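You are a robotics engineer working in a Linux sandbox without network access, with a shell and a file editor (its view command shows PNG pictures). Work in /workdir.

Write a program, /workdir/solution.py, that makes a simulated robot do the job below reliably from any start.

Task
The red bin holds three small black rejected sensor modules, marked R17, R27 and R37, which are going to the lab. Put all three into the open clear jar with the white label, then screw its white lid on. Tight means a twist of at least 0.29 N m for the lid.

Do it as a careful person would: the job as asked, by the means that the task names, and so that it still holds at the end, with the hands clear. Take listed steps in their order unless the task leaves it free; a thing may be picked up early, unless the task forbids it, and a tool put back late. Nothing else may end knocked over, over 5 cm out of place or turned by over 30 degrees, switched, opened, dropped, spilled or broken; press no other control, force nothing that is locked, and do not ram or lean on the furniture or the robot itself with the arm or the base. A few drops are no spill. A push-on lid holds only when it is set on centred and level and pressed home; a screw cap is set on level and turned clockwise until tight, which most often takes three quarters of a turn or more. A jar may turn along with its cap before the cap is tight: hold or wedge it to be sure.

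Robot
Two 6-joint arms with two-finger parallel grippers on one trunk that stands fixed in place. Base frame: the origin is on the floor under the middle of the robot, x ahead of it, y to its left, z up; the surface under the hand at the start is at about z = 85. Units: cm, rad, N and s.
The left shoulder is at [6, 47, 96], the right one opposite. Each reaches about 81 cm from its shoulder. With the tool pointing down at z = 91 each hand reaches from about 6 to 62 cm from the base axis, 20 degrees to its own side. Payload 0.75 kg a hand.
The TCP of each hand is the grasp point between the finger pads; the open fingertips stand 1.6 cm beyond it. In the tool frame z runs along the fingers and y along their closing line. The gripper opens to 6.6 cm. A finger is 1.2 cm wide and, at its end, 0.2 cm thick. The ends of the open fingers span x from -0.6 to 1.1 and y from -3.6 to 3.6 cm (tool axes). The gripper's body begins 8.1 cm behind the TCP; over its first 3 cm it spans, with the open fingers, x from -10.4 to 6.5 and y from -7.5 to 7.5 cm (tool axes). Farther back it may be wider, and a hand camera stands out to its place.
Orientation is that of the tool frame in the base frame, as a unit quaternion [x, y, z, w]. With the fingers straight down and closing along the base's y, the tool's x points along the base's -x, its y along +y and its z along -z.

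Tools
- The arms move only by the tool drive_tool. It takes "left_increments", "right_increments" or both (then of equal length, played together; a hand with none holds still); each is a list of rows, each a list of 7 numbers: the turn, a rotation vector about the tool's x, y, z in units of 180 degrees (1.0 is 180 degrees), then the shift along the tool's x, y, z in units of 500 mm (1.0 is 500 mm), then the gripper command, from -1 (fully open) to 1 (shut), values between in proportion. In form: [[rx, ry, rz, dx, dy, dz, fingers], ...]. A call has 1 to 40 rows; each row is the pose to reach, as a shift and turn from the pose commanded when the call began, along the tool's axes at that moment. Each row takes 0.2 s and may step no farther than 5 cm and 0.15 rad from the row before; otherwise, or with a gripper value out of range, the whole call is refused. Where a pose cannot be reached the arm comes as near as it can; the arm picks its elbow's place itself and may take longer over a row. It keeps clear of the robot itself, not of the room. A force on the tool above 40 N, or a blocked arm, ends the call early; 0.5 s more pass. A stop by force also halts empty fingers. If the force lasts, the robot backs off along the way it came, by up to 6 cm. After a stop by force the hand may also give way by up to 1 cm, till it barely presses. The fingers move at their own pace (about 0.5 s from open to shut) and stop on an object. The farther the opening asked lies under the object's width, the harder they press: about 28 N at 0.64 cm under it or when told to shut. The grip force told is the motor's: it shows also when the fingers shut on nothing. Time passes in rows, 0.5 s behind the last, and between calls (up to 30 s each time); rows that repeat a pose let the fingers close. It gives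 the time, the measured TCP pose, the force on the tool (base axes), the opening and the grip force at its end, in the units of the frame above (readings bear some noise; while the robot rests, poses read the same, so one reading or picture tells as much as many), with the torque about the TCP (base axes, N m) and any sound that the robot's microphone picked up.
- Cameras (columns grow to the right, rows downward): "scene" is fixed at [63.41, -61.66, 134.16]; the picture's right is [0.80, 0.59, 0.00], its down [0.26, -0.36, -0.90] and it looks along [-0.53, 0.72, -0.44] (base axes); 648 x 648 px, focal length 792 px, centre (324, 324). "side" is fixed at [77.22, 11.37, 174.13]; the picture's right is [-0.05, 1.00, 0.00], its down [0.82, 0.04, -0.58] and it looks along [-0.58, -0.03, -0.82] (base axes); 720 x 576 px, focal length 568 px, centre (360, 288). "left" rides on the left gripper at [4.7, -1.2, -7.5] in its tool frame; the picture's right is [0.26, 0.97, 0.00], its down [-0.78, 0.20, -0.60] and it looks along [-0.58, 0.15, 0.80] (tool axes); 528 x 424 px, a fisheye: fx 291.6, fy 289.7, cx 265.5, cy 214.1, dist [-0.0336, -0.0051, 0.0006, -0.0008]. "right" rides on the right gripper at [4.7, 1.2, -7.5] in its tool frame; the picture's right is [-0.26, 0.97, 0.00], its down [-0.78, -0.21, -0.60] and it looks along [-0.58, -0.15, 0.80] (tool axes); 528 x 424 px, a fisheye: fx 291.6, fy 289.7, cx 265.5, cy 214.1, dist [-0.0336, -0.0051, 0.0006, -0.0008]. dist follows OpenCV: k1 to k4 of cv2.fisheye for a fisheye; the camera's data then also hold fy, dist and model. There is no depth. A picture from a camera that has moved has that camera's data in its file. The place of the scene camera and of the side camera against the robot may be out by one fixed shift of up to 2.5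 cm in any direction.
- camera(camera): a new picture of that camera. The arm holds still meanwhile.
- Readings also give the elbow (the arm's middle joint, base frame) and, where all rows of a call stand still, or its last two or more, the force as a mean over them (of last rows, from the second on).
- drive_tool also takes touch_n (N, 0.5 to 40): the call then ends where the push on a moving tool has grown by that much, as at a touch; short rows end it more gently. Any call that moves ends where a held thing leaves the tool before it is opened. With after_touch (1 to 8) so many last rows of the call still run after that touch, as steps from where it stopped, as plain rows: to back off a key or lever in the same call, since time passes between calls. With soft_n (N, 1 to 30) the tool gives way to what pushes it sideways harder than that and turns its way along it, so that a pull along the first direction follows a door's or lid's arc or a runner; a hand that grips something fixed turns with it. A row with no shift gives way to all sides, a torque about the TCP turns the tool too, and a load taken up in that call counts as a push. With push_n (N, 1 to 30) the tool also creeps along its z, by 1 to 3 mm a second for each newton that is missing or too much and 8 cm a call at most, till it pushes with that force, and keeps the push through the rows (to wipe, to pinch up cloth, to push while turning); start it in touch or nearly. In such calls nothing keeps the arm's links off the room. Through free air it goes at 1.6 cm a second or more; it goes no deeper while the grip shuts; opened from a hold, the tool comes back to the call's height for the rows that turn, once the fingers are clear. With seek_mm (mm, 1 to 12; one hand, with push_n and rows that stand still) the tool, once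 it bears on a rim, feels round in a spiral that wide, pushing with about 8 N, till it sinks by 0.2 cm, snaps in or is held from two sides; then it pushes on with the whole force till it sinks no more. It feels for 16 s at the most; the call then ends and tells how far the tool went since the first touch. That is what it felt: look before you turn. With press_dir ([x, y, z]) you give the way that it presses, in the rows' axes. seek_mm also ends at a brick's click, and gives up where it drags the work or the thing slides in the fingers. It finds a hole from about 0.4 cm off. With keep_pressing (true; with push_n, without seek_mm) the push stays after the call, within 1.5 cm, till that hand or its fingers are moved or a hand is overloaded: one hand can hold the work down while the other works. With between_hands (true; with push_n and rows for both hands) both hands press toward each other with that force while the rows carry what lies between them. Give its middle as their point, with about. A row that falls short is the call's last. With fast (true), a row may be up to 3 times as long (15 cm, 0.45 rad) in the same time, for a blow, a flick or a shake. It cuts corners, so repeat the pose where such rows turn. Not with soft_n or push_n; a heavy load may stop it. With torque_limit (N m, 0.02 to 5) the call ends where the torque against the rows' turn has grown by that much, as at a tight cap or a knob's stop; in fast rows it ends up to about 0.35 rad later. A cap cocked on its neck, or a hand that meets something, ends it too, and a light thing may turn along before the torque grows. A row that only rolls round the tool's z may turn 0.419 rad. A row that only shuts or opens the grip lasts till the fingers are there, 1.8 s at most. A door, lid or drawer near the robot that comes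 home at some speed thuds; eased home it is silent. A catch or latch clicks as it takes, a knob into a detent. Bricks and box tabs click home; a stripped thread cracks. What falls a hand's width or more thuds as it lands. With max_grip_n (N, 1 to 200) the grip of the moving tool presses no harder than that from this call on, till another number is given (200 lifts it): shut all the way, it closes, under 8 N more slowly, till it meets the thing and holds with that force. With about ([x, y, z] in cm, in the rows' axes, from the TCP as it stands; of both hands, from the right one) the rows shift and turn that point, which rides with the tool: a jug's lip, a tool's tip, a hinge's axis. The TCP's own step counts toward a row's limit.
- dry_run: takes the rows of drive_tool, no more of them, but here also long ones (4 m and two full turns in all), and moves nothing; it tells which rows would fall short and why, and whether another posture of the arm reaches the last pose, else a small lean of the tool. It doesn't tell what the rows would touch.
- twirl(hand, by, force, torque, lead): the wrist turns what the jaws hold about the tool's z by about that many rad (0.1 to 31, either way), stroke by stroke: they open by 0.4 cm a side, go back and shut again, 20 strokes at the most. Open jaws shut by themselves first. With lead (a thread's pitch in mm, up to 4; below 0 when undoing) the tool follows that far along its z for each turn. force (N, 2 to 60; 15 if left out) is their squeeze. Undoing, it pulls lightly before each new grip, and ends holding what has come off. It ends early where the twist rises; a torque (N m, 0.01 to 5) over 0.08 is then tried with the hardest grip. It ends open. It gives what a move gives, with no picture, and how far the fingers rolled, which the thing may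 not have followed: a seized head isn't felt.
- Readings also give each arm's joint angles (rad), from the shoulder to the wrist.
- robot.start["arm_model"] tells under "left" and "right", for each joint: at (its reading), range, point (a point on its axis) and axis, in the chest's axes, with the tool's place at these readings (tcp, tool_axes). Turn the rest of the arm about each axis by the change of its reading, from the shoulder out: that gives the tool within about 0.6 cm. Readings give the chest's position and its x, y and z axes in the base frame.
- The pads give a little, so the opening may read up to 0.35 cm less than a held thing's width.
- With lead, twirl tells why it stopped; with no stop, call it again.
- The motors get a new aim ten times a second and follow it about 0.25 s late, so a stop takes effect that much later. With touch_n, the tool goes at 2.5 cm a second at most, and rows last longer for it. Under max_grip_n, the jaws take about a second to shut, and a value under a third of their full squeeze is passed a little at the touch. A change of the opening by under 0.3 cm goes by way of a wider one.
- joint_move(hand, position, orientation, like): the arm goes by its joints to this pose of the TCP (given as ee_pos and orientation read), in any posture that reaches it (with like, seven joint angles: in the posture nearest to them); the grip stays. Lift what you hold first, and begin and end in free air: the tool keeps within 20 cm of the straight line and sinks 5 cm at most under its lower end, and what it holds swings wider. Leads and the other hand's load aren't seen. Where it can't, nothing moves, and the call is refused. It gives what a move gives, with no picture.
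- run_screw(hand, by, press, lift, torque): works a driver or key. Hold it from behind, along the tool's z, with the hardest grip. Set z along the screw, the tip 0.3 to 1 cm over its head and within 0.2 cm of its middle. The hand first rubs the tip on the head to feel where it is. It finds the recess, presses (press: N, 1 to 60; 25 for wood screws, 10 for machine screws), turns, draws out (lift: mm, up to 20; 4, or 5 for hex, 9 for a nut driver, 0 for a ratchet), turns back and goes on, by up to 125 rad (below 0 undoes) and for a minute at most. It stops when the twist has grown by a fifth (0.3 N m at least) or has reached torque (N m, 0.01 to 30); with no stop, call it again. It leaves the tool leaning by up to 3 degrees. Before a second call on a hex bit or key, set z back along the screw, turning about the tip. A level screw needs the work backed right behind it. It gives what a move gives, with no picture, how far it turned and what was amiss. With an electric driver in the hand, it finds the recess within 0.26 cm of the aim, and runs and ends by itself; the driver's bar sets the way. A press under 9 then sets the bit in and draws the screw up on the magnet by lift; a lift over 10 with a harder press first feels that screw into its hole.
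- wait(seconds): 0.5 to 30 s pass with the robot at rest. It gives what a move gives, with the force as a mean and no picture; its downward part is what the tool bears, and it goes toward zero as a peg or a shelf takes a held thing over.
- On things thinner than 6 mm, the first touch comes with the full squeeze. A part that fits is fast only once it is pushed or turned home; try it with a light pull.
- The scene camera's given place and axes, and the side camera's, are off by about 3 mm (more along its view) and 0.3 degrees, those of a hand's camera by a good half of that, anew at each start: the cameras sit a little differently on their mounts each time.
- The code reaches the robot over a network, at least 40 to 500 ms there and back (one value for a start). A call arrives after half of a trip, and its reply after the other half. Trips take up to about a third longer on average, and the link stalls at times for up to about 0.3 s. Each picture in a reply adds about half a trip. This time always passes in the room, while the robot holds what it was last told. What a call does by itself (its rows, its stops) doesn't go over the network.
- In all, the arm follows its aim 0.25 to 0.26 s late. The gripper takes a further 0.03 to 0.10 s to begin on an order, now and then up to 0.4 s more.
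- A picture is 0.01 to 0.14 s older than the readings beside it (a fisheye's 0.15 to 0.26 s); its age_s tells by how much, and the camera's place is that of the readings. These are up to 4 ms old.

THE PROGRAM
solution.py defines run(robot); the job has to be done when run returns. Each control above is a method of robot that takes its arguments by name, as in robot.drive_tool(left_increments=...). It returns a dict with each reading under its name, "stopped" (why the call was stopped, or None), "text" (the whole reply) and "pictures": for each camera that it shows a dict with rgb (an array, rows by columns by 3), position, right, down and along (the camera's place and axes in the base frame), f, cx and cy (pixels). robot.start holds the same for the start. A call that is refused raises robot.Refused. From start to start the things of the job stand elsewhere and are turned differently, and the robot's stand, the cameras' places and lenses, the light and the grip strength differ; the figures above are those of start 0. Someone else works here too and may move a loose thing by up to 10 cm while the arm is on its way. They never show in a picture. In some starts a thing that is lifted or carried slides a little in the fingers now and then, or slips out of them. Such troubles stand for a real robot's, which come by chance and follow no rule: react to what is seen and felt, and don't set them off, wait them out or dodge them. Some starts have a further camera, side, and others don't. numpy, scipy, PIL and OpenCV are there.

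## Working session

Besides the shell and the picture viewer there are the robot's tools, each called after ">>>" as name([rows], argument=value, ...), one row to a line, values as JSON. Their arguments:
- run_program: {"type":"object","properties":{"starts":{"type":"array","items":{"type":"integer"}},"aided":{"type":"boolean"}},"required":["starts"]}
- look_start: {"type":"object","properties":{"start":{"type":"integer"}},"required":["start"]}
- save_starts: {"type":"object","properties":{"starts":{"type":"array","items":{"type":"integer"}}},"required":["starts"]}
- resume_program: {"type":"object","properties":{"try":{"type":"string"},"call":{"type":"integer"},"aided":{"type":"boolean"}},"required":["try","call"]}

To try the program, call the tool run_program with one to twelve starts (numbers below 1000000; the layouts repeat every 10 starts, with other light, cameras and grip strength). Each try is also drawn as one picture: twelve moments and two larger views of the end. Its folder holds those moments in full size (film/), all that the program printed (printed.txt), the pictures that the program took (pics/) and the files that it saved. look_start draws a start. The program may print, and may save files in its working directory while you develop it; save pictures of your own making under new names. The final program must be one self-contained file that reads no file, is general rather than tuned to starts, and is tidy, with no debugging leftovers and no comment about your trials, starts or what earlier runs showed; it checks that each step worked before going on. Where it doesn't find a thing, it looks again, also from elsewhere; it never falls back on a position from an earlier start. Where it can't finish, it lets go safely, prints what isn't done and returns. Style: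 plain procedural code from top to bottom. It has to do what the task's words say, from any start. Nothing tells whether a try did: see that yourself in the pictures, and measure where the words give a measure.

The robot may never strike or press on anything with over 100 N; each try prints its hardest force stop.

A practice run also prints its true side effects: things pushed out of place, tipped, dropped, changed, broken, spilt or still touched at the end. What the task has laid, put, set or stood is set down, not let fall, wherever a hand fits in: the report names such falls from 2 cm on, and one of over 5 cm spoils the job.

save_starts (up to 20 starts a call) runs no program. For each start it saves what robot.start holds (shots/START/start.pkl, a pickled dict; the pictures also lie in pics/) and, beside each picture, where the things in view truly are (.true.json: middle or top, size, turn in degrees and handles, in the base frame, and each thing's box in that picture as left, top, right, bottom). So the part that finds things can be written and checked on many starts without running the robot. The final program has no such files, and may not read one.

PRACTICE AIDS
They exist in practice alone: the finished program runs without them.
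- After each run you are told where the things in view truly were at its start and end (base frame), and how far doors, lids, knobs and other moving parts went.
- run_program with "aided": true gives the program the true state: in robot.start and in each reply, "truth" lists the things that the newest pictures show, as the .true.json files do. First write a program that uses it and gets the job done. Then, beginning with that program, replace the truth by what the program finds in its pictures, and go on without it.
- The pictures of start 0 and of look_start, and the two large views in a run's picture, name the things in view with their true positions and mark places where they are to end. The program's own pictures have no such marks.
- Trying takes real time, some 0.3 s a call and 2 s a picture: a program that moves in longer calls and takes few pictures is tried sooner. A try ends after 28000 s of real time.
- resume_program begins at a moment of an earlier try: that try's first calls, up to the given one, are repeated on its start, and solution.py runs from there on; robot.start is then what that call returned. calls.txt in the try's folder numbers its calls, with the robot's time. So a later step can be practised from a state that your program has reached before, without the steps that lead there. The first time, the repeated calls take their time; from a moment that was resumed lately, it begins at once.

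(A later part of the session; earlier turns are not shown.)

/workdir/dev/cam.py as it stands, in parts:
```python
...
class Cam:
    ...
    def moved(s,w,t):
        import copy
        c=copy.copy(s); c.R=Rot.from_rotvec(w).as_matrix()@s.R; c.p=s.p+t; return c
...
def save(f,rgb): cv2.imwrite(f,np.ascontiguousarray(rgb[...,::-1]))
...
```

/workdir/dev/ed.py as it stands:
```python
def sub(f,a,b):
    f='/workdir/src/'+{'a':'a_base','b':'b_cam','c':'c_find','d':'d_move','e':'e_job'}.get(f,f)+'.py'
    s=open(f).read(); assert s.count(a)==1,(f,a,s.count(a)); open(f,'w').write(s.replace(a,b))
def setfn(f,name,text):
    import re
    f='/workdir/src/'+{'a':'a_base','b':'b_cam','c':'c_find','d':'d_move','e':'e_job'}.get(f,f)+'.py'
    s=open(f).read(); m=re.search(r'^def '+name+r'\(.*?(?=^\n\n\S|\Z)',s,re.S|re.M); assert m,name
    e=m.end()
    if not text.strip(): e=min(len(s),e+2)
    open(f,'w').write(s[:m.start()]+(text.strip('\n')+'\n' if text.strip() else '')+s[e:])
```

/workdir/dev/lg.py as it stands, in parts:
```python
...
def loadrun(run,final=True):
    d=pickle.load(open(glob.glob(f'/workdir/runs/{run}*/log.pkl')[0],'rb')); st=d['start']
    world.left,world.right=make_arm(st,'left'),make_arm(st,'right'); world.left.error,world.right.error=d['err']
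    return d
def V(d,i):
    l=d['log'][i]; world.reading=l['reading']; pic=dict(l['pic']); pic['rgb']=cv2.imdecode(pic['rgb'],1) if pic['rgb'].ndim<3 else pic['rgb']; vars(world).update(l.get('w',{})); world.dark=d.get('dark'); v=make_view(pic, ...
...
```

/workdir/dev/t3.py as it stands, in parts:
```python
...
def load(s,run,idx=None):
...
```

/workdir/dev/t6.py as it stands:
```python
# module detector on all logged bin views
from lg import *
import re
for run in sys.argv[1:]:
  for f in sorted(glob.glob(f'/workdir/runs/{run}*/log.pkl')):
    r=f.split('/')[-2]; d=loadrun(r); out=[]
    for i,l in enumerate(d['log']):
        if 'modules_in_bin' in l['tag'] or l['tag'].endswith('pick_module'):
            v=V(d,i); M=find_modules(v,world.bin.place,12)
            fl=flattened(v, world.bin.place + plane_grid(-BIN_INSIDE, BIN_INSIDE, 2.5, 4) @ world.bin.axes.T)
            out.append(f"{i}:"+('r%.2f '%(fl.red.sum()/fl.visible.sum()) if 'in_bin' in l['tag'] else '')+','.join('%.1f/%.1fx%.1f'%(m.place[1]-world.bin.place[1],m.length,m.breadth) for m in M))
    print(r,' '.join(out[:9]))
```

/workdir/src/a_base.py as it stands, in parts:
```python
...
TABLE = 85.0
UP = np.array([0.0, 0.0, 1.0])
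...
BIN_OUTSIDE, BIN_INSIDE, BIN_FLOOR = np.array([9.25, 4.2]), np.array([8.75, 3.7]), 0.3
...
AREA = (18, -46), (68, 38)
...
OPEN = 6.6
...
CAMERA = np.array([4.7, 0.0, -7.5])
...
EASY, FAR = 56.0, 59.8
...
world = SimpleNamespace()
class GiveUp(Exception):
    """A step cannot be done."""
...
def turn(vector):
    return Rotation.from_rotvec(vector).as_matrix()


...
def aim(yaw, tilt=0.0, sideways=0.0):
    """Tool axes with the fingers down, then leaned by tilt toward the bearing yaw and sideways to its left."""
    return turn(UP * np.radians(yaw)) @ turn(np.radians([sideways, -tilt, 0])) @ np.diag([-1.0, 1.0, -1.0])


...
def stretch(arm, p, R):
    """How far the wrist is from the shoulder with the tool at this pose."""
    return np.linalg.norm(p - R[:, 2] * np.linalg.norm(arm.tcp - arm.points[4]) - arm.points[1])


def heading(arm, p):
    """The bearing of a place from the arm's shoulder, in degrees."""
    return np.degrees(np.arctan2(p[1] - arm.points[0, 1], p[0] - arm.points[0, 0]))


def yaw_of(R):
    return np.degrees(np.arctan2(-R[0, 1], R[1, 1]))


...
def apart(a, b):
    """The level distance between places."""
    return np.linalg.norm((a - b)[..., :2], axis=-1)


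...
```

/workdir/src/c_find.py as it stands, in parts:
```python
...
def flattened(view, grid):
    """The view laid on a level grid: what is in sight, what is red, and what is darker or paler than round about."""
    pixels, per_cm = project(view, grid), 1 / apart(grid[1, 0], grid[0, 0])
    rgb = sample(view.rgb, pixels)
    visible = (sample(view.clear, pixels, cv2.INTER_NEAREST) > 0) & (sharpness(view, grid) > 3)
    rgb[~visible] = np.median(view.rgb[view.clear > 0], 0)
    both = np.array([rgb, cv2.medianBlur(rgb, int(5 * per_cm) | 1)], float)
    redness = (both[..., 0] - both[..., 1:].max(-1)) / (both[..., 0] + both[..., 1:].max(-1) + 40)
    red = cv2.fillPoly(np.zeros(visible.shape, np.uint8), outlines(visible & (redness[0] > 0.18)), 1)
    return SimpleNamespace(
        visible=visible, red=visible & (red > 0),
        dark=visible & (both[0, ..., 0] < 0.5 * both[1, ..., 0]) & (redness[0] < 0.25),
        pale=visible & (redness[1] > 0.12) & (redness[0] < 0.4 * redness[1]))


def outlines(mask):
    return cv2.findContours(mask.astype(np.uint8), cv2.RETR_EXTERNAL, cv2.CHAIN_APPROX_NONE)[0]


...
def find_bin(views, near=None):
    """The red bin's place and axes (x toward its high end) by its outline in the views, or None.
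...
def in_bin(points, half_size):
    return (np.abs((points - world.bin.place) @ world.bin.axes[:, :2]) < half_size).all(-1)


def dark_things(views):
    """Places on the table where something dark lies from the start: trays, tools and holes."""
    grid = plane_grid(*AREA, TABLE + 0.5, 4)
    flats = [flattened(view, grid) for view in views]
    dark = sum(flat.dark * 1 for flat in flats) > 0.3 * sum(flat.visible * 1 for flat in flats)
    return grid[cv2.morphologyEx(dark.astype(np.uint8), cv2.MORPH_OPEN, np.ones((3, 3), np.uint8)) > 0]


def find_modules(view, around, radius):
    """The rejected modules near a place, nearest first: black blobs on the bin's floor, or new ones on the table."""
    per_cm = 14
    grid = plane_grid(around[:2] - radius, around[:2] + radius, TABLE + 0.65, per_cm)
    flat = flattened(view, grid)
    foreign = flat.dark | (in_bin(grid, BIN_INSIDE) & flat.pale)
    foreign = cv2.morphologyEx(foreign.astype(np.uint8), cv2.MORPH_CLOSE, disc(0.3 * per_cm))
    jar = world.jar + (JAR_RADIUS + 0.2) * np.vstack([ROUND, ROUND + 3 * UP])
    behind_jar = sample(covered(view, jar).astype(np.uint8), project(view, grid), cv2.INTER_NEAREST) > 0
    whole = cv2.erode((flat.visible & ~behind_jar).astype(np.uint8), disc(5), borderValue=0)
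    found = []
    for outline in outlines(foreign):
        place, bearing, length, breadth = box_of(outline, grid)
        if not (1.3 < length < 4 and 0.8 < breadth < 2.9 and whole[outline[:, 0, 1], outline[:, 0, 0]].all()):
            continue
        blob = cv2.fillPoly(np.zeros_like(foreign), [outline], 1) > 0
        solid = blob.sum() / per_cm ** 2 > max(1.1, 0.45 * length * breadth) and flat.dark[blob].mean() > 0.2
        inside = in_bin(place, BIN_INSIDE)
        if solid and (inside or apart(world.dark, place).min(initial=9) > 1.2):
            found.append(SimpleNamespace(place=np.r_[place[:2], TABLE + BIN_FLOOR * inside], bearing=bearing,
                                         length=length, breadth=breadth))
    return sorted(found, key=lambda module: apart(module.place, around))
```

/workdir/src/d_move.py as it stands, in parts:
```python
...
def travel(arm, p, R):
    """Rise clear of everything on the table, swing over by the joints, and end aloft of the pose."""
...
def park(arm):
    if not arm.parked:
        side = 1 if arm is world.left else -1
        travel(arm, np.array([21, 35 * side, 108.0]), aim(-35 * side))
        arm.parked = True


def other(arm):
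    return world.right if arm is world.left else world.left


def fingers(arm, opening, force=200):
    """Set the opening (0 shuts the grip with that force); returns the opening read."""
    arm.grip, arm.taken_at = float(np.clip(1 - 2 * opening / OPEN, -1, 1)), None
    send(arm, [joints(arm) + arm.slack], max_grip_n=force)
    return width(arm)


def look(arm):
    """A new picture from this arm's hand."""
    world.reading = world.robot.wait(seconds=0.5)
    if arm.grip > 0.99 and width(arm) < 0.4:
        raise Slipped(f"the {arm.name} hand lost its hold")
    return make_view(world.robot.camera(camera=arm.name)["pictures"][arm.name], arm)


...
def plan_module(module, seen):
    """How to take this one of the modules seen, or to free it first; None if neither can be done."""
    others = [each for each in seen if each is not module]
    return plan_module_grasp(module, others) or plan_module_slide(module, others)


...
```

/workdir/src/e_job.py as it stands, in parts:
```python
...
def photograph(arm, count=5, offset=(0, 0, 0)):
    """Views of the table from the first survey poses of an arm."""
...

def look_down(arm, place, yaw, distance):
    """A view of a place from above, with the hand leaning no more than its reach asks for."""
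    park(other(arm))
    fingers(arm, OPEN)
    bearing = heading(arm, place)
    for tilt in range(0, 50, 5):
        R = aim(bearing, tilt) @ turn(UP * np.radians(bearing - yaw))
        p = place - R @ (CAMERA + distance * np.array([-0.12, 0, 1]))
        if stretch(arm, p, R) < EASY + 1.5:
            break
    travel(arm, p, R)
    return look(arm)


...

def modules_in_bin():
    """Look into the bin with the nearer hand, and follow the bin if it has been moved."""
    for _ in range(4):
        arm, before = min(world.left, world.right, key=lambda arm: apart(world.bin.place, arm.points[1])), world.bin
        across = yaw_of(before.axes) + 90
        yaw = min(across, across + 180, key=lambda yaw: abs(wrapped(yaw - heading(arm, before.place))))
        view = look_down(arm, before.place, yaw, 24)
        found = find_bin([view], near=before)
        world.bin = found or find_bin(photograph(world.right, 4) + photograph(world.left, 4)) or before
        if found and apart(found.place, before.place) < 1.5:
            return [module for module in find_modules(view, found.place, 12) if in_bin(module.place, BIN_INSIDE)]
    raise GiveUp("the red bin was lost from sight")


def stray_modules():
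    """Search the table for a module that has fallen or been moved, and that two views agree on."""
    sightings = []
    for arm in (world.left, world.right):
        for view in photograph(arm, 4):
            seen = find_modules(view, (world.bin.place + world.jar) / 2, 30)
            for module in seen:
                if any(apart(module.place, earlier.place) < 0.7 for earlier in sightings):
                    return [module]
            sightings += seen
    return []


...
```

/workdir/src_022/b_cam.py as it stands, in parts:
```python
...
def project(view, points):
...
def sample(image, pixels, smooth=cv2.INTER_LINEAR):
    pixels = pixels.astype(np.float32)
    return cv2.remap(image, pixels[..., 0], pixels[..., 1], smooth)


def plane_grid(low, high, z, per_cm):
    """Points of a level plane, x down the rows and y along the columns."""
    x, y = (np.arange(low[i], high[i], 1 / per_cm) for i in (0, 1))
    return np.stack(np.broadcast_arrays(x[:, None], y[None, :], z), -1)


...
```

View /workdir/dev/m1.png

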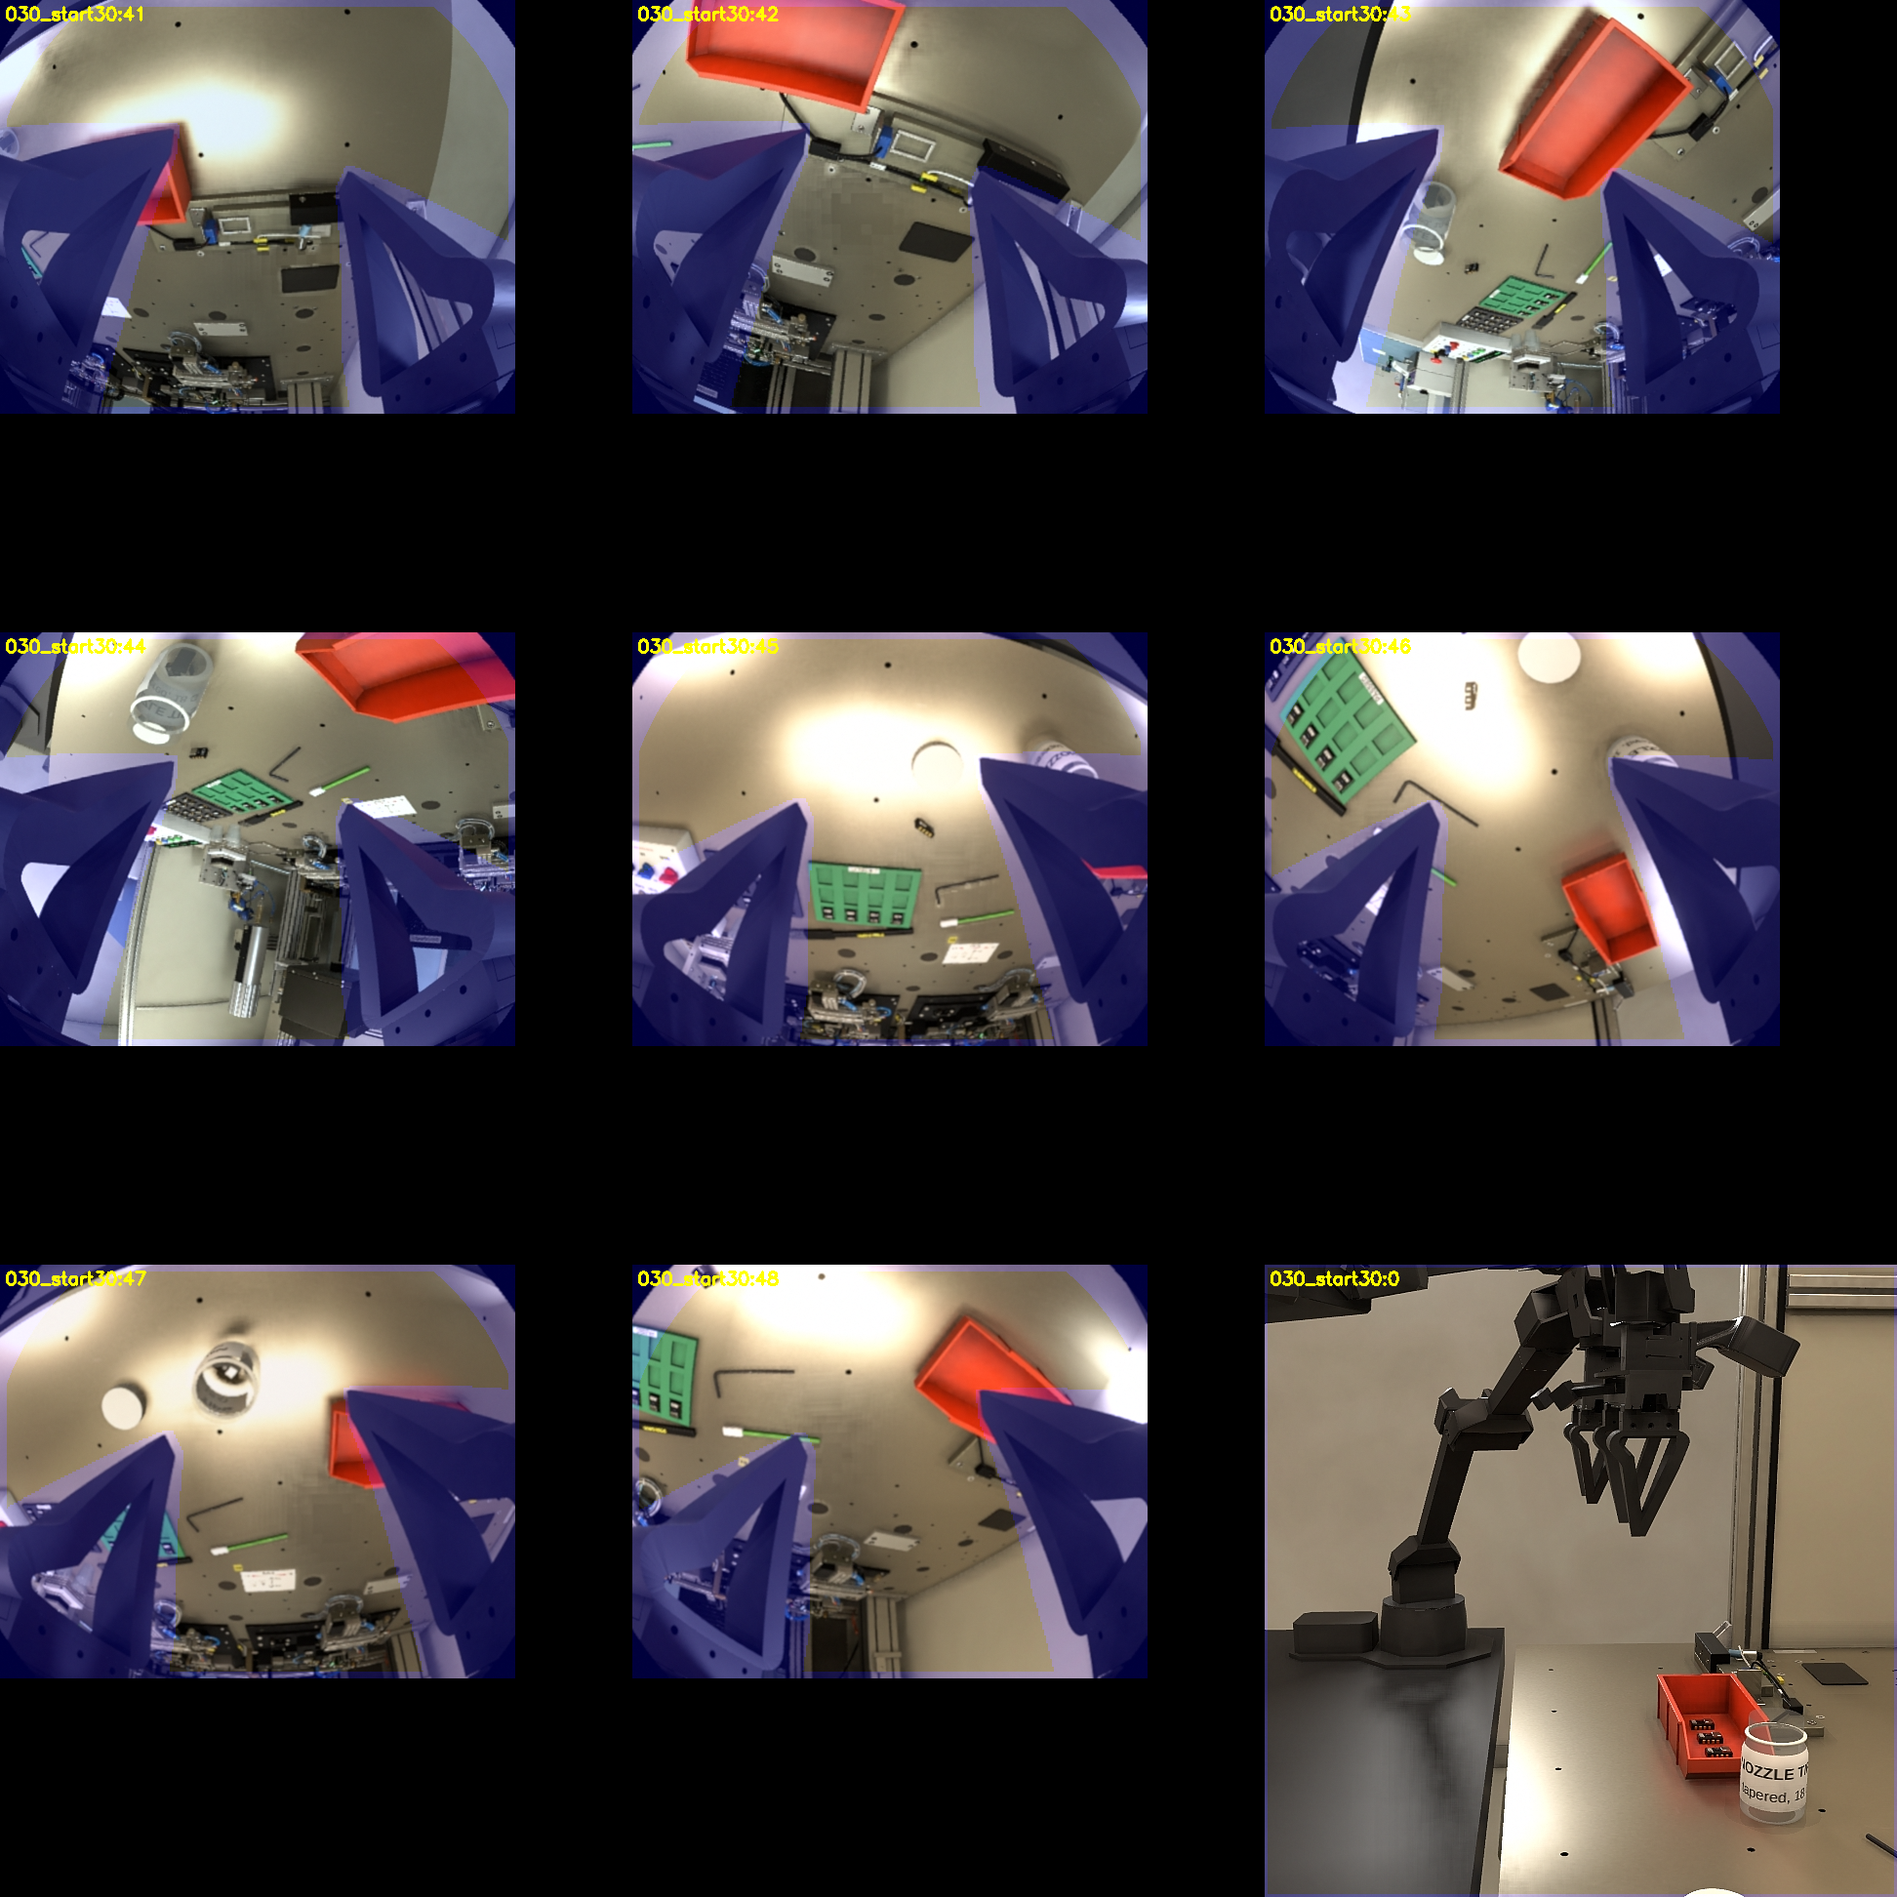

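```bash
cd /workdir/dev && cat > t8.py <<'E'
from lg import *
CASES={'030_start30':(range(41,49),(42.6,-29.2)),'030_start33':(range(32,40),(36.6,.3)),'030_start36':(range(29,37),(36.5,19.4)),'030_start29':(range(32,40),(37.3,-1.8)),'030_start37':(range(35,39),None)}
ims=[]
for run,(idx,true) in CASES.items():
    d=loadrun(run); dk=dark_things([V(d,i) for i in range(11)]); print(run,true,len(dk),len(d['dark'])); d['dark']=dk
    row=[]
    for i in idx:
        v=V(d,i); M=find_modules(v,(world.bin.place+world.jar)/2,32)
        print('  ',i,' '.join('%s(%.1f,%.1f %.1fx%.1f)'%('*' if true and apart(m.place,np.r_[true,0])<1.5 else '',*m.place[:2],m.length,m.breadth) for m in M))
        if true:
            g=plane_grid(np.array(true)-4,np.array(true)+4,TABLE+.65,14); f=flattened(v,g); im=sample(v.rgb,project(v,g)); m=im.copy(); m[f.dark]=(0,255,0); m[~f.visible]//=3
            row.append(np.vstack([im,m]))
    if row: ims.append(np.hstack([r[:224,:112] for r in row]))
save('m1.png',cv2.resize(np.vstack(ims),None,fx=1.6,fy=1.6))
E
python t8.py
```

```text
030_start30 (42.6, -29.2) 2218 2355
   41 
   42 
   43 
   44 
   45 *(42.9,-29.0 2.9x1.2)
   46 
   47 
   48 (60.1,-30.5 2.9x1.8)
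030_start33 (36.6, 0.3) 1507 1526
   32 
   33 (71.3,30.0 1.8x0.9)
   34 *(36.4,0.3 2.5x1.4)
   35 
   36 
   37 (29.2,-18.0 2.5x1.2) (28.8,-26.3 2.5x1.9)
   38 
   39 (66.3,-26.7 2.9x1.9)
030_start36 (36.5, 19.4) 2640 1853
   29 
   30 *(35.8,19.8 2.9x1.0)
   31 
   32 
   33 
   34 
   35 
   36 
030_start29 (37.3, -1.8) 1897 1919
   32 
   33 (68.7,32.6 2.4x1.2)
   34 *(36.9,-1.6 2.6x1.7) (54.0,-18.2 2.2x1.2)
   35 
   36 
   37 (24.3,-20.9 3.4x1.1)
   38 
   39 
030_start37 None 1907 1863
   35 
   36 
   37 (40.8,-9.4 2.1x1.3)
   38 (41.1,-10.0 3.0x1.5)
```

View /workdir/dev/m1.png

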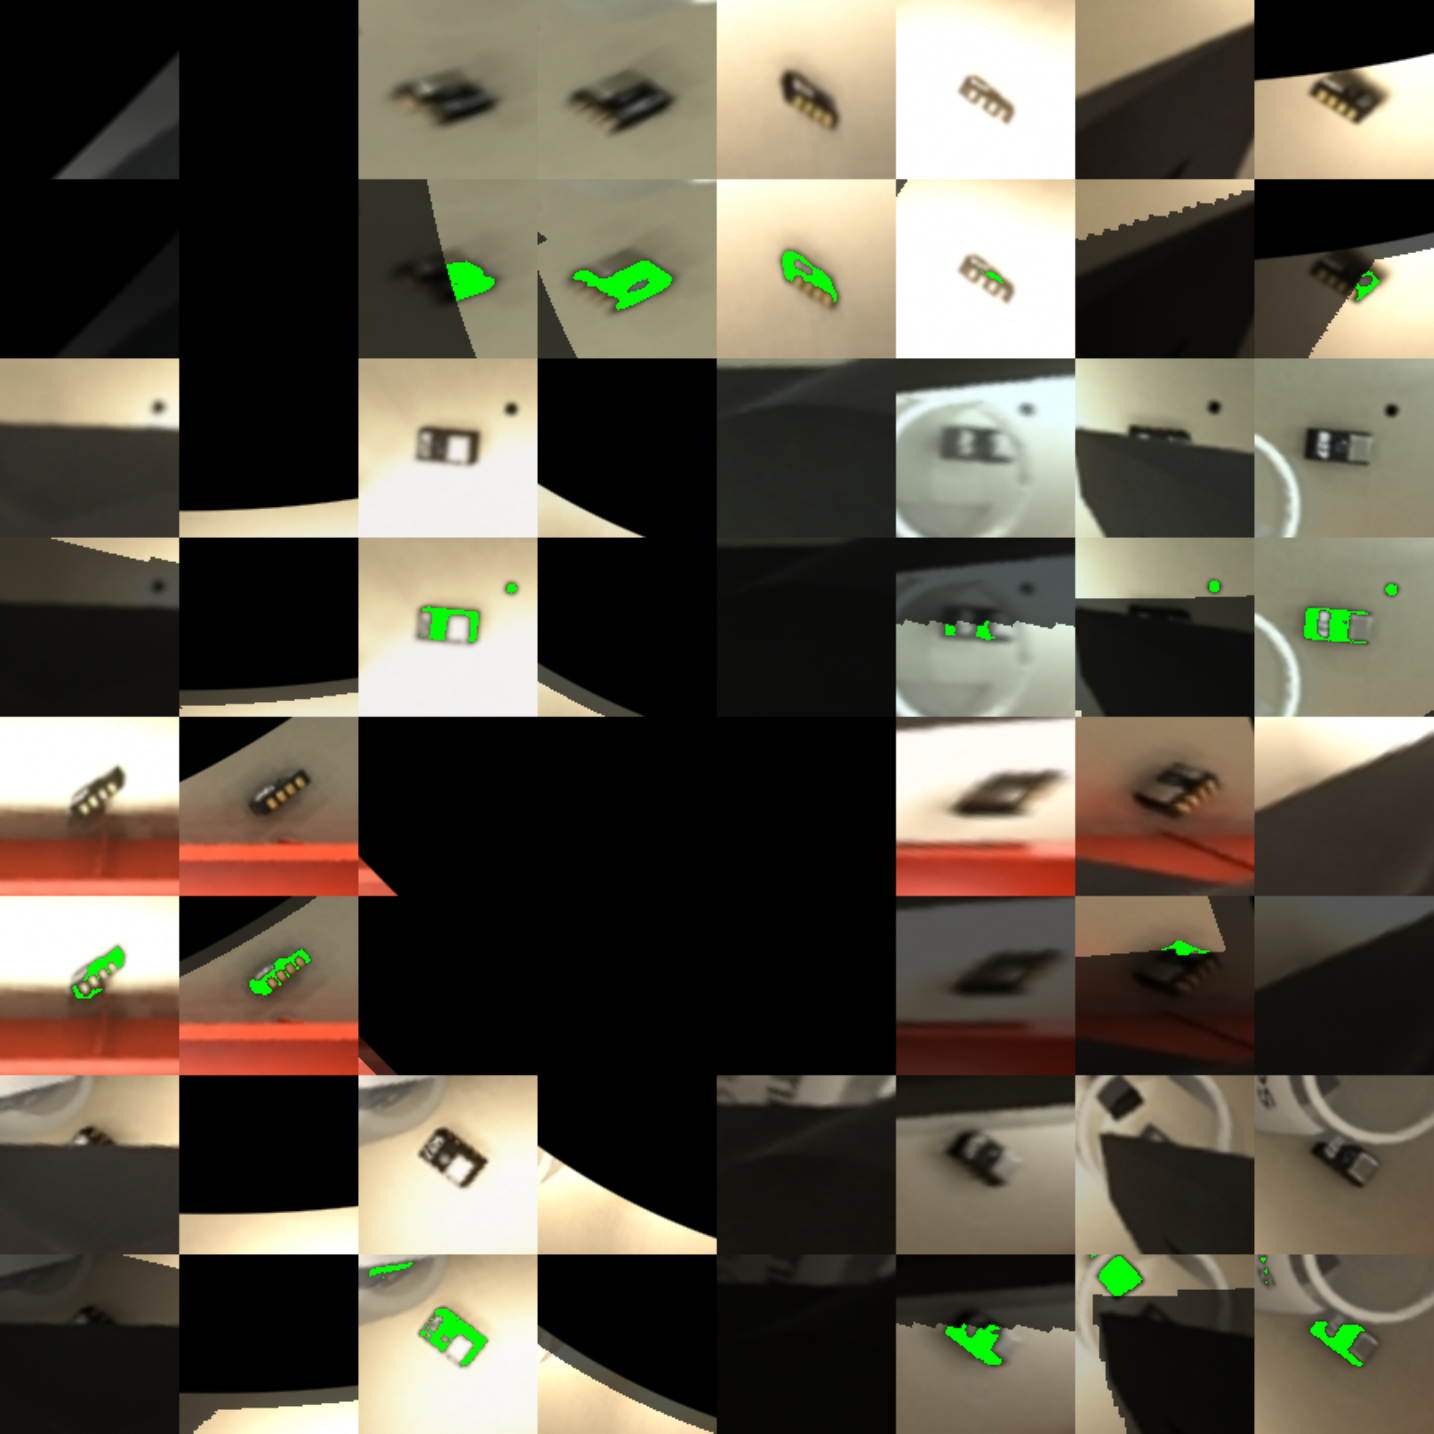

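```bash
cd /workdir/dev && cp -r ../src ../src_029 && (time python t6.py 029 028 > t6_old.txt) 2>&1 | tail -3; cat > e1.py <<'E'
from ed import *
sub('c','''    red = cv2.fillPoly(np.zeros(visible.shape, np.uint8), outlines(visible & (redness[0] > 0.18)), 1)
    return SimpleNamespace(
        visible=visible, red=visible & (red > 0),
        dark=visible & (both[0, ..., 0] < 0.5 * both[1, ..., 0]) & (redness[0] < 0.25),
        pale=visible & (redness[1] > 0.12) & (redness[0] < 0.4 * redness[1]))''',
'''    red = cv2.fillPoly(np.zeros(visible.shape, np.uint8), outlines(visible & (redness[0] > 0.18)), 1)
    glare = both[1].min(-1) > 230
    shade = np.where(visible & (redness[0] < 0.25), both[0].max(-1) / (both[1].max(-1) + 1) - 0.22 * glare, 1)
    return SimpleNamespace(visible=visible, red=visible & (red > 0), dark=shade < 0.5, dim=shade < 0.65,
                           pale=visible & (redness[1] > 0.12) & (redness[0] < 0.4 * redness[1]))''')
sub('c','''foreign = flat.dark | (in_bin(grid, BIN_INSIDE) & flat.pale)''','''foreign = flat.dark | np.where(in_bin(grid, BIN_INSIDE), flat.pale, flat.dim & ~in_bin(grid, BIN_OUTSIDE + 1))''')
E
python e1.py; python t8.py
```

```text
real	0m19.372s
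user	0m14.780s
sys	0m4.927s
030_start30 (42.6, -29.2) 2182 2355
   41 
   42 
   43 
   44 
   45 *(42.9,-29.0 3.2x1.4)
   46 *(43.0,-29.1 2.7x1.1)
   47 
   48 
030_start33 (36.6, 0.3) 1489 1526
   32 (65.1,17.9 2.5x0.9)
   33 (63.8,23.6 3.7x0.9) (71.2,30.1 2.6x1.4)
   34 *(36.5,0.3 2.8x1.6)
   35 
   36 
   37 
   38 
   39 
030_start36 (36.5, 19.4) 2727 1853
   29 *(36.0,19.7 2.6x2.6)
   30 *(35.9,19.8 3.0x1.5)
   31 
   32 
   33 
   34 
   35 
   36 
030_start29 (37.3, -1.8) 1945 1919
   32 
   33 (68.7,32.8 3.1x1.5)
   34 *(36.9,-1.6 2.7x1.8)
   35 
   36 
   37 
   38 
   39 
030_start37 None 1911 1863
   35 (38.0,24.6 1.9x1.6)
   36 
   37 (41.0,-9.7 2.9x1.4)
   38 (41.0,-9.9 3.2x1.6)
```

```bash
cd /workdir/dev && python t6.py 029 028 > t6_new.txt; diff t6_old.txt t6_new.txt | head -30; wc -l t6_old.txt; cat > e1.py <<'E'
from ed import *
setfn('e','look_down','''def look_down(place, distance, across=None):
    """A view of a place from above, by the nearer hand leaning no more than its reach asks for.

    With across, the picture's long side lies along that bearing.
    """
    arm = min(world.left, world.right, key=lambda arm: apart(place, arm.points[1]))
    bearing = heading(arm, place)
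    roll = 0 if across is None else 90 - (across - bearing + 180) % 180 - 0
    park(other(arm))
    fingers(arm, OPEN)
    for tilt in range(0, 50, 5):
        R = aim(bearing, tilt) @ turn(UP * np.radians(roll))
        p = place - R @ (CAMERA + distance * np.array([-0.12, 0, 1]))
        if stretch(arm, p, R) < EASY + 1.5:
            break
    travel(arm, p, R)
    return look(arm)
'''.replace("90 - (across - bearing + 180) % 180 - 0","(bearing - across) % 180 - 90"))
setfn('e','modules_in_bin','''def modules_in_bin():
    """Look into the bin, and follow it if it has been moved."""
    for _ in range(4):
        before = world.bin
        view = look_down(before.place, 24, across=yaw_of(before.axes))
        found = find_bin([view], near=before)
        world.bin = found or find_bin(photograph(world.right, 4) + photograph(world.left, 4)) or before
        if found and apart(found.place, before.place) < 1.5:
            return [module for module in find_modules(view, found.place, 12) if in_bin(module.place, BIN_INSIDE)]
    raise GiveUp("the red bin was lost from sight")
''')
setfn('e','stray_modules','''def stray_modules():
    """Search the table for a module that has fallen or been moved, and make sure of it from near by."""
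    spots = plane_grid((world.front + 5, AREA[0][1] + 10), np.subtract(AREA[1], 10), TABLE, 1 / 10).reshape(-1, 3)
    for spot in sorted(spots, key=lambda spot: apart(spot, world.bin.place) + apart(spot, world.jar)):
        for module in find_modules(look_down(spot, 24), spot, 15):
            seen = plan_module(module, []) and find_modules(look_down(module.place, 18), module.place, 4)
            if seen and apart(seen[0].place, module.place) < 1.2:
                return seen[:1]
    return []
''')
E
python e1.py; python - <<'E'
import numpy as np
w=lambda d:(d+180)%360-180
for b in(-50,-10,30,70):
  for a in(0,33,100,170,-120):
    ac=a+90; yaw=min(ac,ac+180,key=lambda y:abs(w(y-b)))
    assert abs(w((b-yaw)-((b-a)%180-90)))<1e-6,(b,a)
print('ok')
E
grep -h -A1 "front" ../runs/030_start30/trace.txt | head -3; python - <<'E'
import pickle,glob
for f in sorted(glob.glob('/workdir/runs/029*/log.pkl'))[:12]:
    d=pickle.load(open(f,'rb')); w=pickle.loads(d['ck'][-1][2]); print(round(w['front'],1),end=' ')
E
```

```text
3c3
< 029_start34 14:r1.00 0.5/2.4x1.4,-3.6/2.4x1.4,4.6/2.4x1.4 21:r1.00 0.4/2.5x1.4,-3.6/2.4x1.4 28:r1.00 -3.8/2.4x1.4 35:r1.00 
---
> 029_start34 14:r1.00 0.5/2.4x1.4,-3.6/2.4x1.4,4.6/2.4x1.4 21:r1.00 0.4/2.5x1.4,-3.6/2.4x1.4 28:r1.00 -3.8/2.4x1.5 35:r1.00 
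6c6
< 029_start37 11:r1.00 0.5/2.5x1.4,-3.5/2.5x1.4,4.5/2.5x1.4 18:r1.00 0.4/2.5x1.4,-3.7/2.4x1.4 25:r1.00 -3.7/2.5x1.4 32:r1.00 
---
> 029_start37 11:r1.00 0.5/2.5x1.4,-3.5/2.5x1.4,4.5/2.5x1.4 18:r1.00 0.4/2.5x1.4,-3.7/2.4x1.4,8.2/2.1x1.1 25:r1.00 -3.7/2.5x1.4 32:r1.00 
13 t6_old.txt
31.0 35.7 35.2 31.2 30.3 30.5 35.3 30.5 26.2 35.9 31.1 35.8 Traceback (most recent call last):
  File "<stdin>", line 6, in <module>
AssertionError: (-10, 170)
```

```bash
cd /workdir/dev && cat > e1.py <<'E'
from ed import *
sub('e','''    spots = plane_grid((world.front + 5, AREA[0][1] + 10), np.subtract(AREA[1], 10), TABLE, 1 / 10).reshape(-1, 3)
    for spot in sorted(spots, key=lambda spot: apart(spot, world.bin.place) + apart(spot, world.jar)):
''','''    middle = (world.bin.place + world.jar) / 2
    spots = [middle + [x, y, 0] for x in (-9, 0, 9) for y in range(-30, 31, 10)]
    for spot in sorted(spots, key=lambda spot: apart(spot, middle)):
''')
E
python e1.py; cat > t9.py <<'E'
from lg import *
d=loadrun('029_start37'); v=V(d,18); M=find_modules(v,world.bin.place,12); print([(m.place,in_bin(m.place,BIN_INSIDE)) for m in M], world.jar)
g=plane_grid(world.bin.place[:2]-12,world.bin.place[:2]+12,TABLE+.65,14); f=flattened(v,g); im=sample(v.rgb,project(v,g)); m=im.copy(); m[f.dim]=(0,255,255); m[f.dark]=(0,255,0);  m[~f.visible]//=3
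save('m1.png',cv2.resize(np.hstack([im,m]),None,fx=1.6,fy=1.6))
E
python t9.py
```

```text
[(array([42.85, 16.99, 85.3 ]), np.True_), (array([42.89, 12.92, 85.3 ]), np.True_), (array([52.63, 24.88, 85.  ]), np.False_)] [32.57 -9.69 85.  ]
```

View /workdir/dev/m1.png

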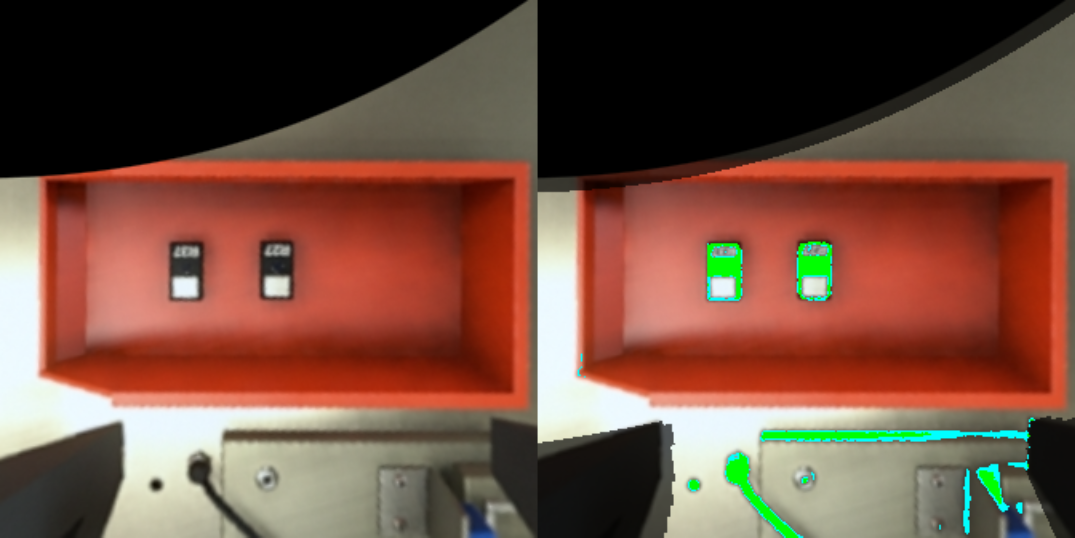

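```bash
cd /workdir && cat > dev/x4.py <<'E'
def fill_jar():
    middle = (world.bin.place + world.jar) / 2
    spots = [middle + [x, y, 0] for x in (-9, 0, 9) for y in range(-30, 31, 10)]
    for spot in sorted(spots, key=lambda spot: apart(spot, middle)):
        for module in find_modules(look_down(spot, 24), spot, 15):
            if in_bin(module.place,BIN_INSIDE): continue
            seen = plan_module(module, []) and find_modules(look_down(module.place, 18), module.place, 4)
            print('cand',len(LOG)-1,module.place,module.length,module.breadth,'plan' if seen is not None else 'noplan','ACCEPT' if seen and apart(seen[0].place, module.place) < 1.2 else '')
    raise GiveUp('test')
E
dev/mk x4
```

```text
(no output)
```

>>> run_program(starts=[30,31,33,36,37])

```text
start 30: the program ran to its end; ended at 576 s after 169 calls; force stops 0; side effects: none; picture: runs/031_start30/film.png
truly, at the start (base frame, cm): rejected sensor module middle [41.1, 7.6, 85.7], turned -90.0 degrees; nozzle tip jar middle [43.5, -12.0, 89.4], turned -2.0 degrees; rejected sensor module middle [41.2, 3.6, 85.7], turned -90.0 degrees; rejected sensor module middle [41.3, -0.4, 85.7], turned -90.0 degrees; red reject bin middle [41.2, 3.0, 87.5], turned -90.0 degrees; lid middle [35.0, -29.0, 85.7], turned -90.0 degrees; hex key middle [53.2, -21.0, 85.2], turned -70.0 degrees; foam swab middle [59.5, -17.3, 85.4], turned -75.0 degrees; green module tray middle [56.0, -36.0, 85.4], turned -90.0 degrees; sensor module middle [60.0, -30.6, 85.7], turned -90.0 degrees; sensor module middle [60.0, -34.2, 85.7], turned -90.0 degrees; top drawer middle [39.4, 9.6, 70.6], slid to 0.0 (shut 0.0, open 38.0); sensor module middle [60.0, -37.8, 85.7], turned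 -90.0 degrees
truly, at the end (base frame, cm): rejected sensor module middle [41.1, 7.6, 85.7], turned -90.0 degrees; nozzle tip jar middle [43.5, -12.0, 89.4], turned -2.0 degrees; rejected sensor module middle [41.2, 3.6, 85.7], turned -90.0 degrees; rejected sensor module middle [41.3, -0.4, 85.7], turned -90.0 degrees; lid middle [35.0, -29.0, 85.7], turned -90.0 degrees; hex key middle [53.2, -21.0, 85.2], turned -70.0 degrees; green module tray middle [56.0, -36.0, 85.4], turned -90.0 degrees; red reject bin middle [41.2, 3.0, 87.5], turned -90.0 degrees; sensor module middle [56.0, -48.1, 85.7], turned -90.0 degrees
truly, parts that move: top drawer slides from 0 (shut) to 380 (open) mm: 0 at the start, 0 to 0 on the way, 0 at the end; red main switch turns from 0 (shut) to 90 (open) degrees: 90 at the start, 90 to 90 on the way, 90 at the end; left station flow knob turns from 0 (shut) to 270 (open) degrees: 0 at the start, 0 to 0 on the way, 0 at the end
cand 18 [36.35 10.88 85.  ] 2.3571428571429074 1.2142857142857402 plan 
cand 28 [53.67 26.03 85.  ] 2.301670030155993 1.2415324406369215 plan 
cand 34 [ 56.28 -47.94  85.  ] 3.071428571428484 1.9999999999999432 plan 
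Not done: putting the modules into the jar and screwing its lid on (test).

start 31: the program ran to its end; ended at 613 s after 195 calls; force stops 0; side effects: none; picture: runs/031_start31/film.png
truly, at the start (base frame, cm): rejected sensor module middle [50.5, 7.6, 85.7], turned -90.0 degrees; nozzle tip jar middle [43.8, -17.2, 89.4], turned -114.0 degrees; rejected sensor module middle [50.6, 3.6, 85.7], turned -90.0 degrees; rejected sensor module middle [50.7, -0.4, 85.7], turned -90.0 degrees; lid middle [45.0, -29.0, 85.7], turned -90.0 degrees; red reject bin middle [50.6, 3.0, 87.5], turned -90.0 degrees; hex key middle [62.6, -21.0, 85.2], turned -70.0 degrees; green module tray middle [65.4, -36.0, 85.4], turned -90.0 degrees; sensor module middle [61.4, -48.1, 85.7], turned -90.0 degrees
truly, at the end (base frame, cm): rejected sensor module middle [50.5, 7.6, 85.7], turned -90.0 degrees; nozzle tip jar middle [43.8, -17.2, 89.4], turned -114.0 degrees; rejected sensor module middle [50.6, 3.6, 85.7], turned -90.0 degrees; rejected sensor module middle [50.7, -0.4, 85.7], turned -90.0 degrees; lid middle [45.0, -29.0, 85.7], turned -90.0 degrees
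truly, parts that move: top drawer slides from 0 (shut) to 380 (open) mm: 0 at the start, 0 to 0 on the way, 0 at the end
cand 20 [ 69.22 -30.9   85.  ] 2.9285714285713453 1.9285714285713738 plan ACCEPT
cand 25 [45.3  11.25 85.  ] 2.1594317415004673 1.217668644281734 plan 
cand 27 [ 69.24 -30.86  85.  ] 2.988203986615839 1.934037352613663 plan ACCEPT
cand 34 [ 69.29 -38.08  85.  ] 2.9748233533312947 1.8086933641878806 plan ACCEPT
cand 35 [ 69.32 -34.45  85.  ] 2.9702144310561085 1.897183019381773 plan ACCEPT
cand 36 [ 69.29 -41.65  85.  ] 2.9285714285713453 1.8571428571428044 plan ACCEPT
cand 37 [ 69.33 -30.86  85.  ] 2.9999999999999147 1.8571428571428044 plan ACCEPT
cand 39 [57.83 35.03 85.  ] 3.8571428571427475 2.499999999999929 plan 
Not done: putting the modules into the jar and screwing its lid on (test).

start 33: the program ran to its end; ended at 611 s after 172 calls; force stops 0; side effects: none; picture: runs/031_start33/film.png
truly, at the start (base frame, cm): rejected sensor module middle [47.9, 15.3, 85.7], turned -90.0 degrees; nozzle tip jar middle [40.2, -7.2, 89.4], turned 39.0 degrees; rejected sensor module middle [48.0, 11.3, 85.7], turned -90.0 degrees; rejected sensor module middle [48.1, 7.3, 85.7], turned -90.0 degrees; red reject bin middle [48.0, 10.7, 87.5], turned -90.0 degrees; lid middle [45.0, -24.0, 85.7], turned -90.0 degrees; hex key middle [60.0, -13.3, 85.2], turned -70.0 degrees
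truly, at the end (base frame, cm): rejected sensor module middle [47.9, 15.3, 85.7], turned -90.0 degrees; nozzle tip jar middle [40.2, -7.2, 89.4], turned 39.0 degrees; rejected sensor module middle [48.0, 11.3, 85.7], turned -90.0 degrees; rejected sensor module middle [48.1, 7.3, 85.7], turned -90.0 degrees; lid middle [45.0, -24.0, 85.7], turned -90.0 degrees; red reject bin middle [48.0, 10.7, 87.5], turned -90.0 degrees
truly, parts that move: top drawer slides from 0 (shut) to 380 (open) mm: 0 at the start, 0 to 0 on the way, 0 at the end
cand 32 [57.58 39.8  85.  ] 3.7142857142856087 2.6428571428570677 plan 
Not done: putting the modules into the jar and screwing its lid on (test).

start 36: the program ran to its end; ended at 578 s after 178 calls; force stops 0; side effects: none; picture: runs/031_start36/film.png
truly, at the start (base frame, cm): rejected sensor module middle [42.9, 22.3, 85.7], turned -90.0 degrees; nozzle tip jar middle [34.6, -5.5, 89.4], turned 17.0 degrees; rejected sensor module middle [43.0, 18.3, 85.7], turned -90.0 degrees; rejected sensor module middle [43.1, 14.3, 85.7], turned -90.0 degrees; red reject bin middle [43.0, 17.7, 87.5], turned -90.0 degrees; lid middle [40.0, -19.0, 85.7], turned -90.0 degrees; hex key middle [55.0, -6.3, 85.2], turned -70.0 degrees; green module tray middle [57.8, -21.3, 85.4], turned -90.0 degrees; top drawer middle [44.4, 19.6, 70.6], slid to 0.0 (shut 0.0, open 38.0)
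truly, at the end (base frame, cm): rejected sensor module middle [42.9, 22.3, 85.7], turned -90.0 degrees; nozzle tip jar middle [34.6, -5.5, 89.4], turned 17.0 degrees; rejected sensor module middle [43.0, 18.3, 85.7], turned -90.0 degrees; rejected sensor module middle [43.1, 14.3, 85.7], turned -90.0 degrees; lid middle [40.0, -19.0, 85.7], turned -90.0 degrees; red reject bin middle [43.0, 17.7, 87.5], turned -90.0 degrees; sensor module middle [53.8, -37.0, 85.7], turned -90.0 degrees; sensor module middle [53.8, -33.4, 85.7], turned -90.0 degrees; sensor module middle [57.8, -37.0, 85.7], turned -90.0 degrees; sensor module middle [57.8, -33.4, 85.7], turned -90.0 degrees; black module tray middle [57.8, -38.8, 85.4], turned -90.0 degrees
truly, parts that move: top drawer slides from 0 (shut) to 380 (open) mm: 0 at the start, 0 to 0 on the way, 0 at the end; red main switch turns from 0 (shut) to 90 (open) degrees: 90 at the start, 90 to 90 on the way, 90 at the end
cand 13 [37.4  10.08 85.  ] 1.9805478538151071 0.9778015006032592 plan 
cand 24 [23.47 -8.08 85.  ] 3.7229378439535665 1.2182090878532499 plan 
cand 32 [ 51.58 -27.11  85.  ] 2.4285714285713595 1.4999999999999574 plan 
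cand 33 [ 53.29 -36.47  85.  ] 3.071428571428484 1.9999999999999432 plan 
cand 36 [51.58 45.6  85.  ] 3.6428571428570393 2.4285714285713595 plan ACCEPT
Not done: putting the modules into the jar and screwing its lid on (test).

start 37: the program ran to its end; ended at 503 s after 159 calls; force stops 1, the hardest at 40 N; side effects: none; picture: runs/031_start37/film.png
truly, at the start (base frame, cm): rejected sensor module middle [42.9, 21.4, 85.7], turned -90.0 degrees; nozzle tip jar middle [32.9, -9.1, 89.4], turned 1.0 degrees; rejected sensor module middle [43.0, 17.4, 85.7], turned -90.0 degrees; rejected sensor module middle [43.1, 13.4, 85.7], turned -90.0 degrees; lid middle [40.0, -19.0, 85.7], turned -90.0 degrees; red reject bin middle [43.0, 16.8, 87.5], turned -90.0 degrees; hex key middle [55.0, -7.2, 85.2], turned -70.0 degrees; green module tray middle [57.8, -22.2, 85.4], turned -90.0 degrees; sensor module middle [61.8, -16.8, 85.7], turned -90.0 degrees; foam swab middle [61.3, -3.5, 85.4], turned -75.0 degrees; sensor module middle [53.8, -34.3, 85.7], turned -90.0 degrees; sensor module middle [61.8, -20.4, 85.7], turned -90.0 degrees
truly, at the end (base frame, cm): rejected sensor module middle [42.9, 21.4, 85.7], turned -90.0 degrees; nozzle tip jar middle [32.9, -9.1, 89.4], turned 1.0 degrees; rejected sensor module middle [43.0, 17.4, 85.7], turned -90.0 degrees; rejected sensor module middle [43.1, 13.4, 85.7], turned -90.0 degrees; lid middle [40.0, -19.0, 85.7], turned -90.0 degrees; red reject bin middle [43.0, 16.8, 87.5], turned -90.0 degrees; sensor module middle [53.8, -34.3, 85.7], turned -90.0 degrees; sensor module middle [53.8, -37.9, 85.7], turned -90.0 degrees; sensor module middle [53.8, -41.5, 85.7], turned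 -90.0 degrees; sensor module middle [53.8, -45.1, 85.7], turned -90.0 degrees; sensor module middle [57.8, -34.3, 85.7], turned -90.0 degrees; sensor module middle [57.8, -37.9, 85.7], turned -90.0 degrees; black module tray middle [57.8, -39.7, 85.4], turned -90.0 degrees; sensor module middle [57.8, -41.5, 85.7], turned -90.0 degrees; sensor module middle [57.8, -45.1, 85.7], turned -90.0 degrees; green module tray middle [57.8, -22.2, 85.4], turned -90.0 degrees
truly, parts that move: red main switch turns from 0 (shut) to 90 (open) degrees: 90 at the start, 90 to 90 on the way, 90 at the end; top drawer slides from 0 (shut) to 380 (open) mm: 0 at the start, 0 to 0 on the way, 0 at the end; left station flow knob turns from 0 (shut) to 270 (open) degrees: 0 at the start, 0 to 0 on the way, 0 at the end
cand 13 [37.7   8.33 85.  ] 2.395787118749767 1.181921645251492 plan 
cand 30 [37.13 26.25 85.  ] 1.761661298564397 1.1786347411649487 plan 
cand 32 [58.69 35.6  85.  ] 2.1285297922177526 1.0234243411640245 plan 
Not done: putting the modules into the jar and screwing its lid on (the left arm was stopped on its way).
```

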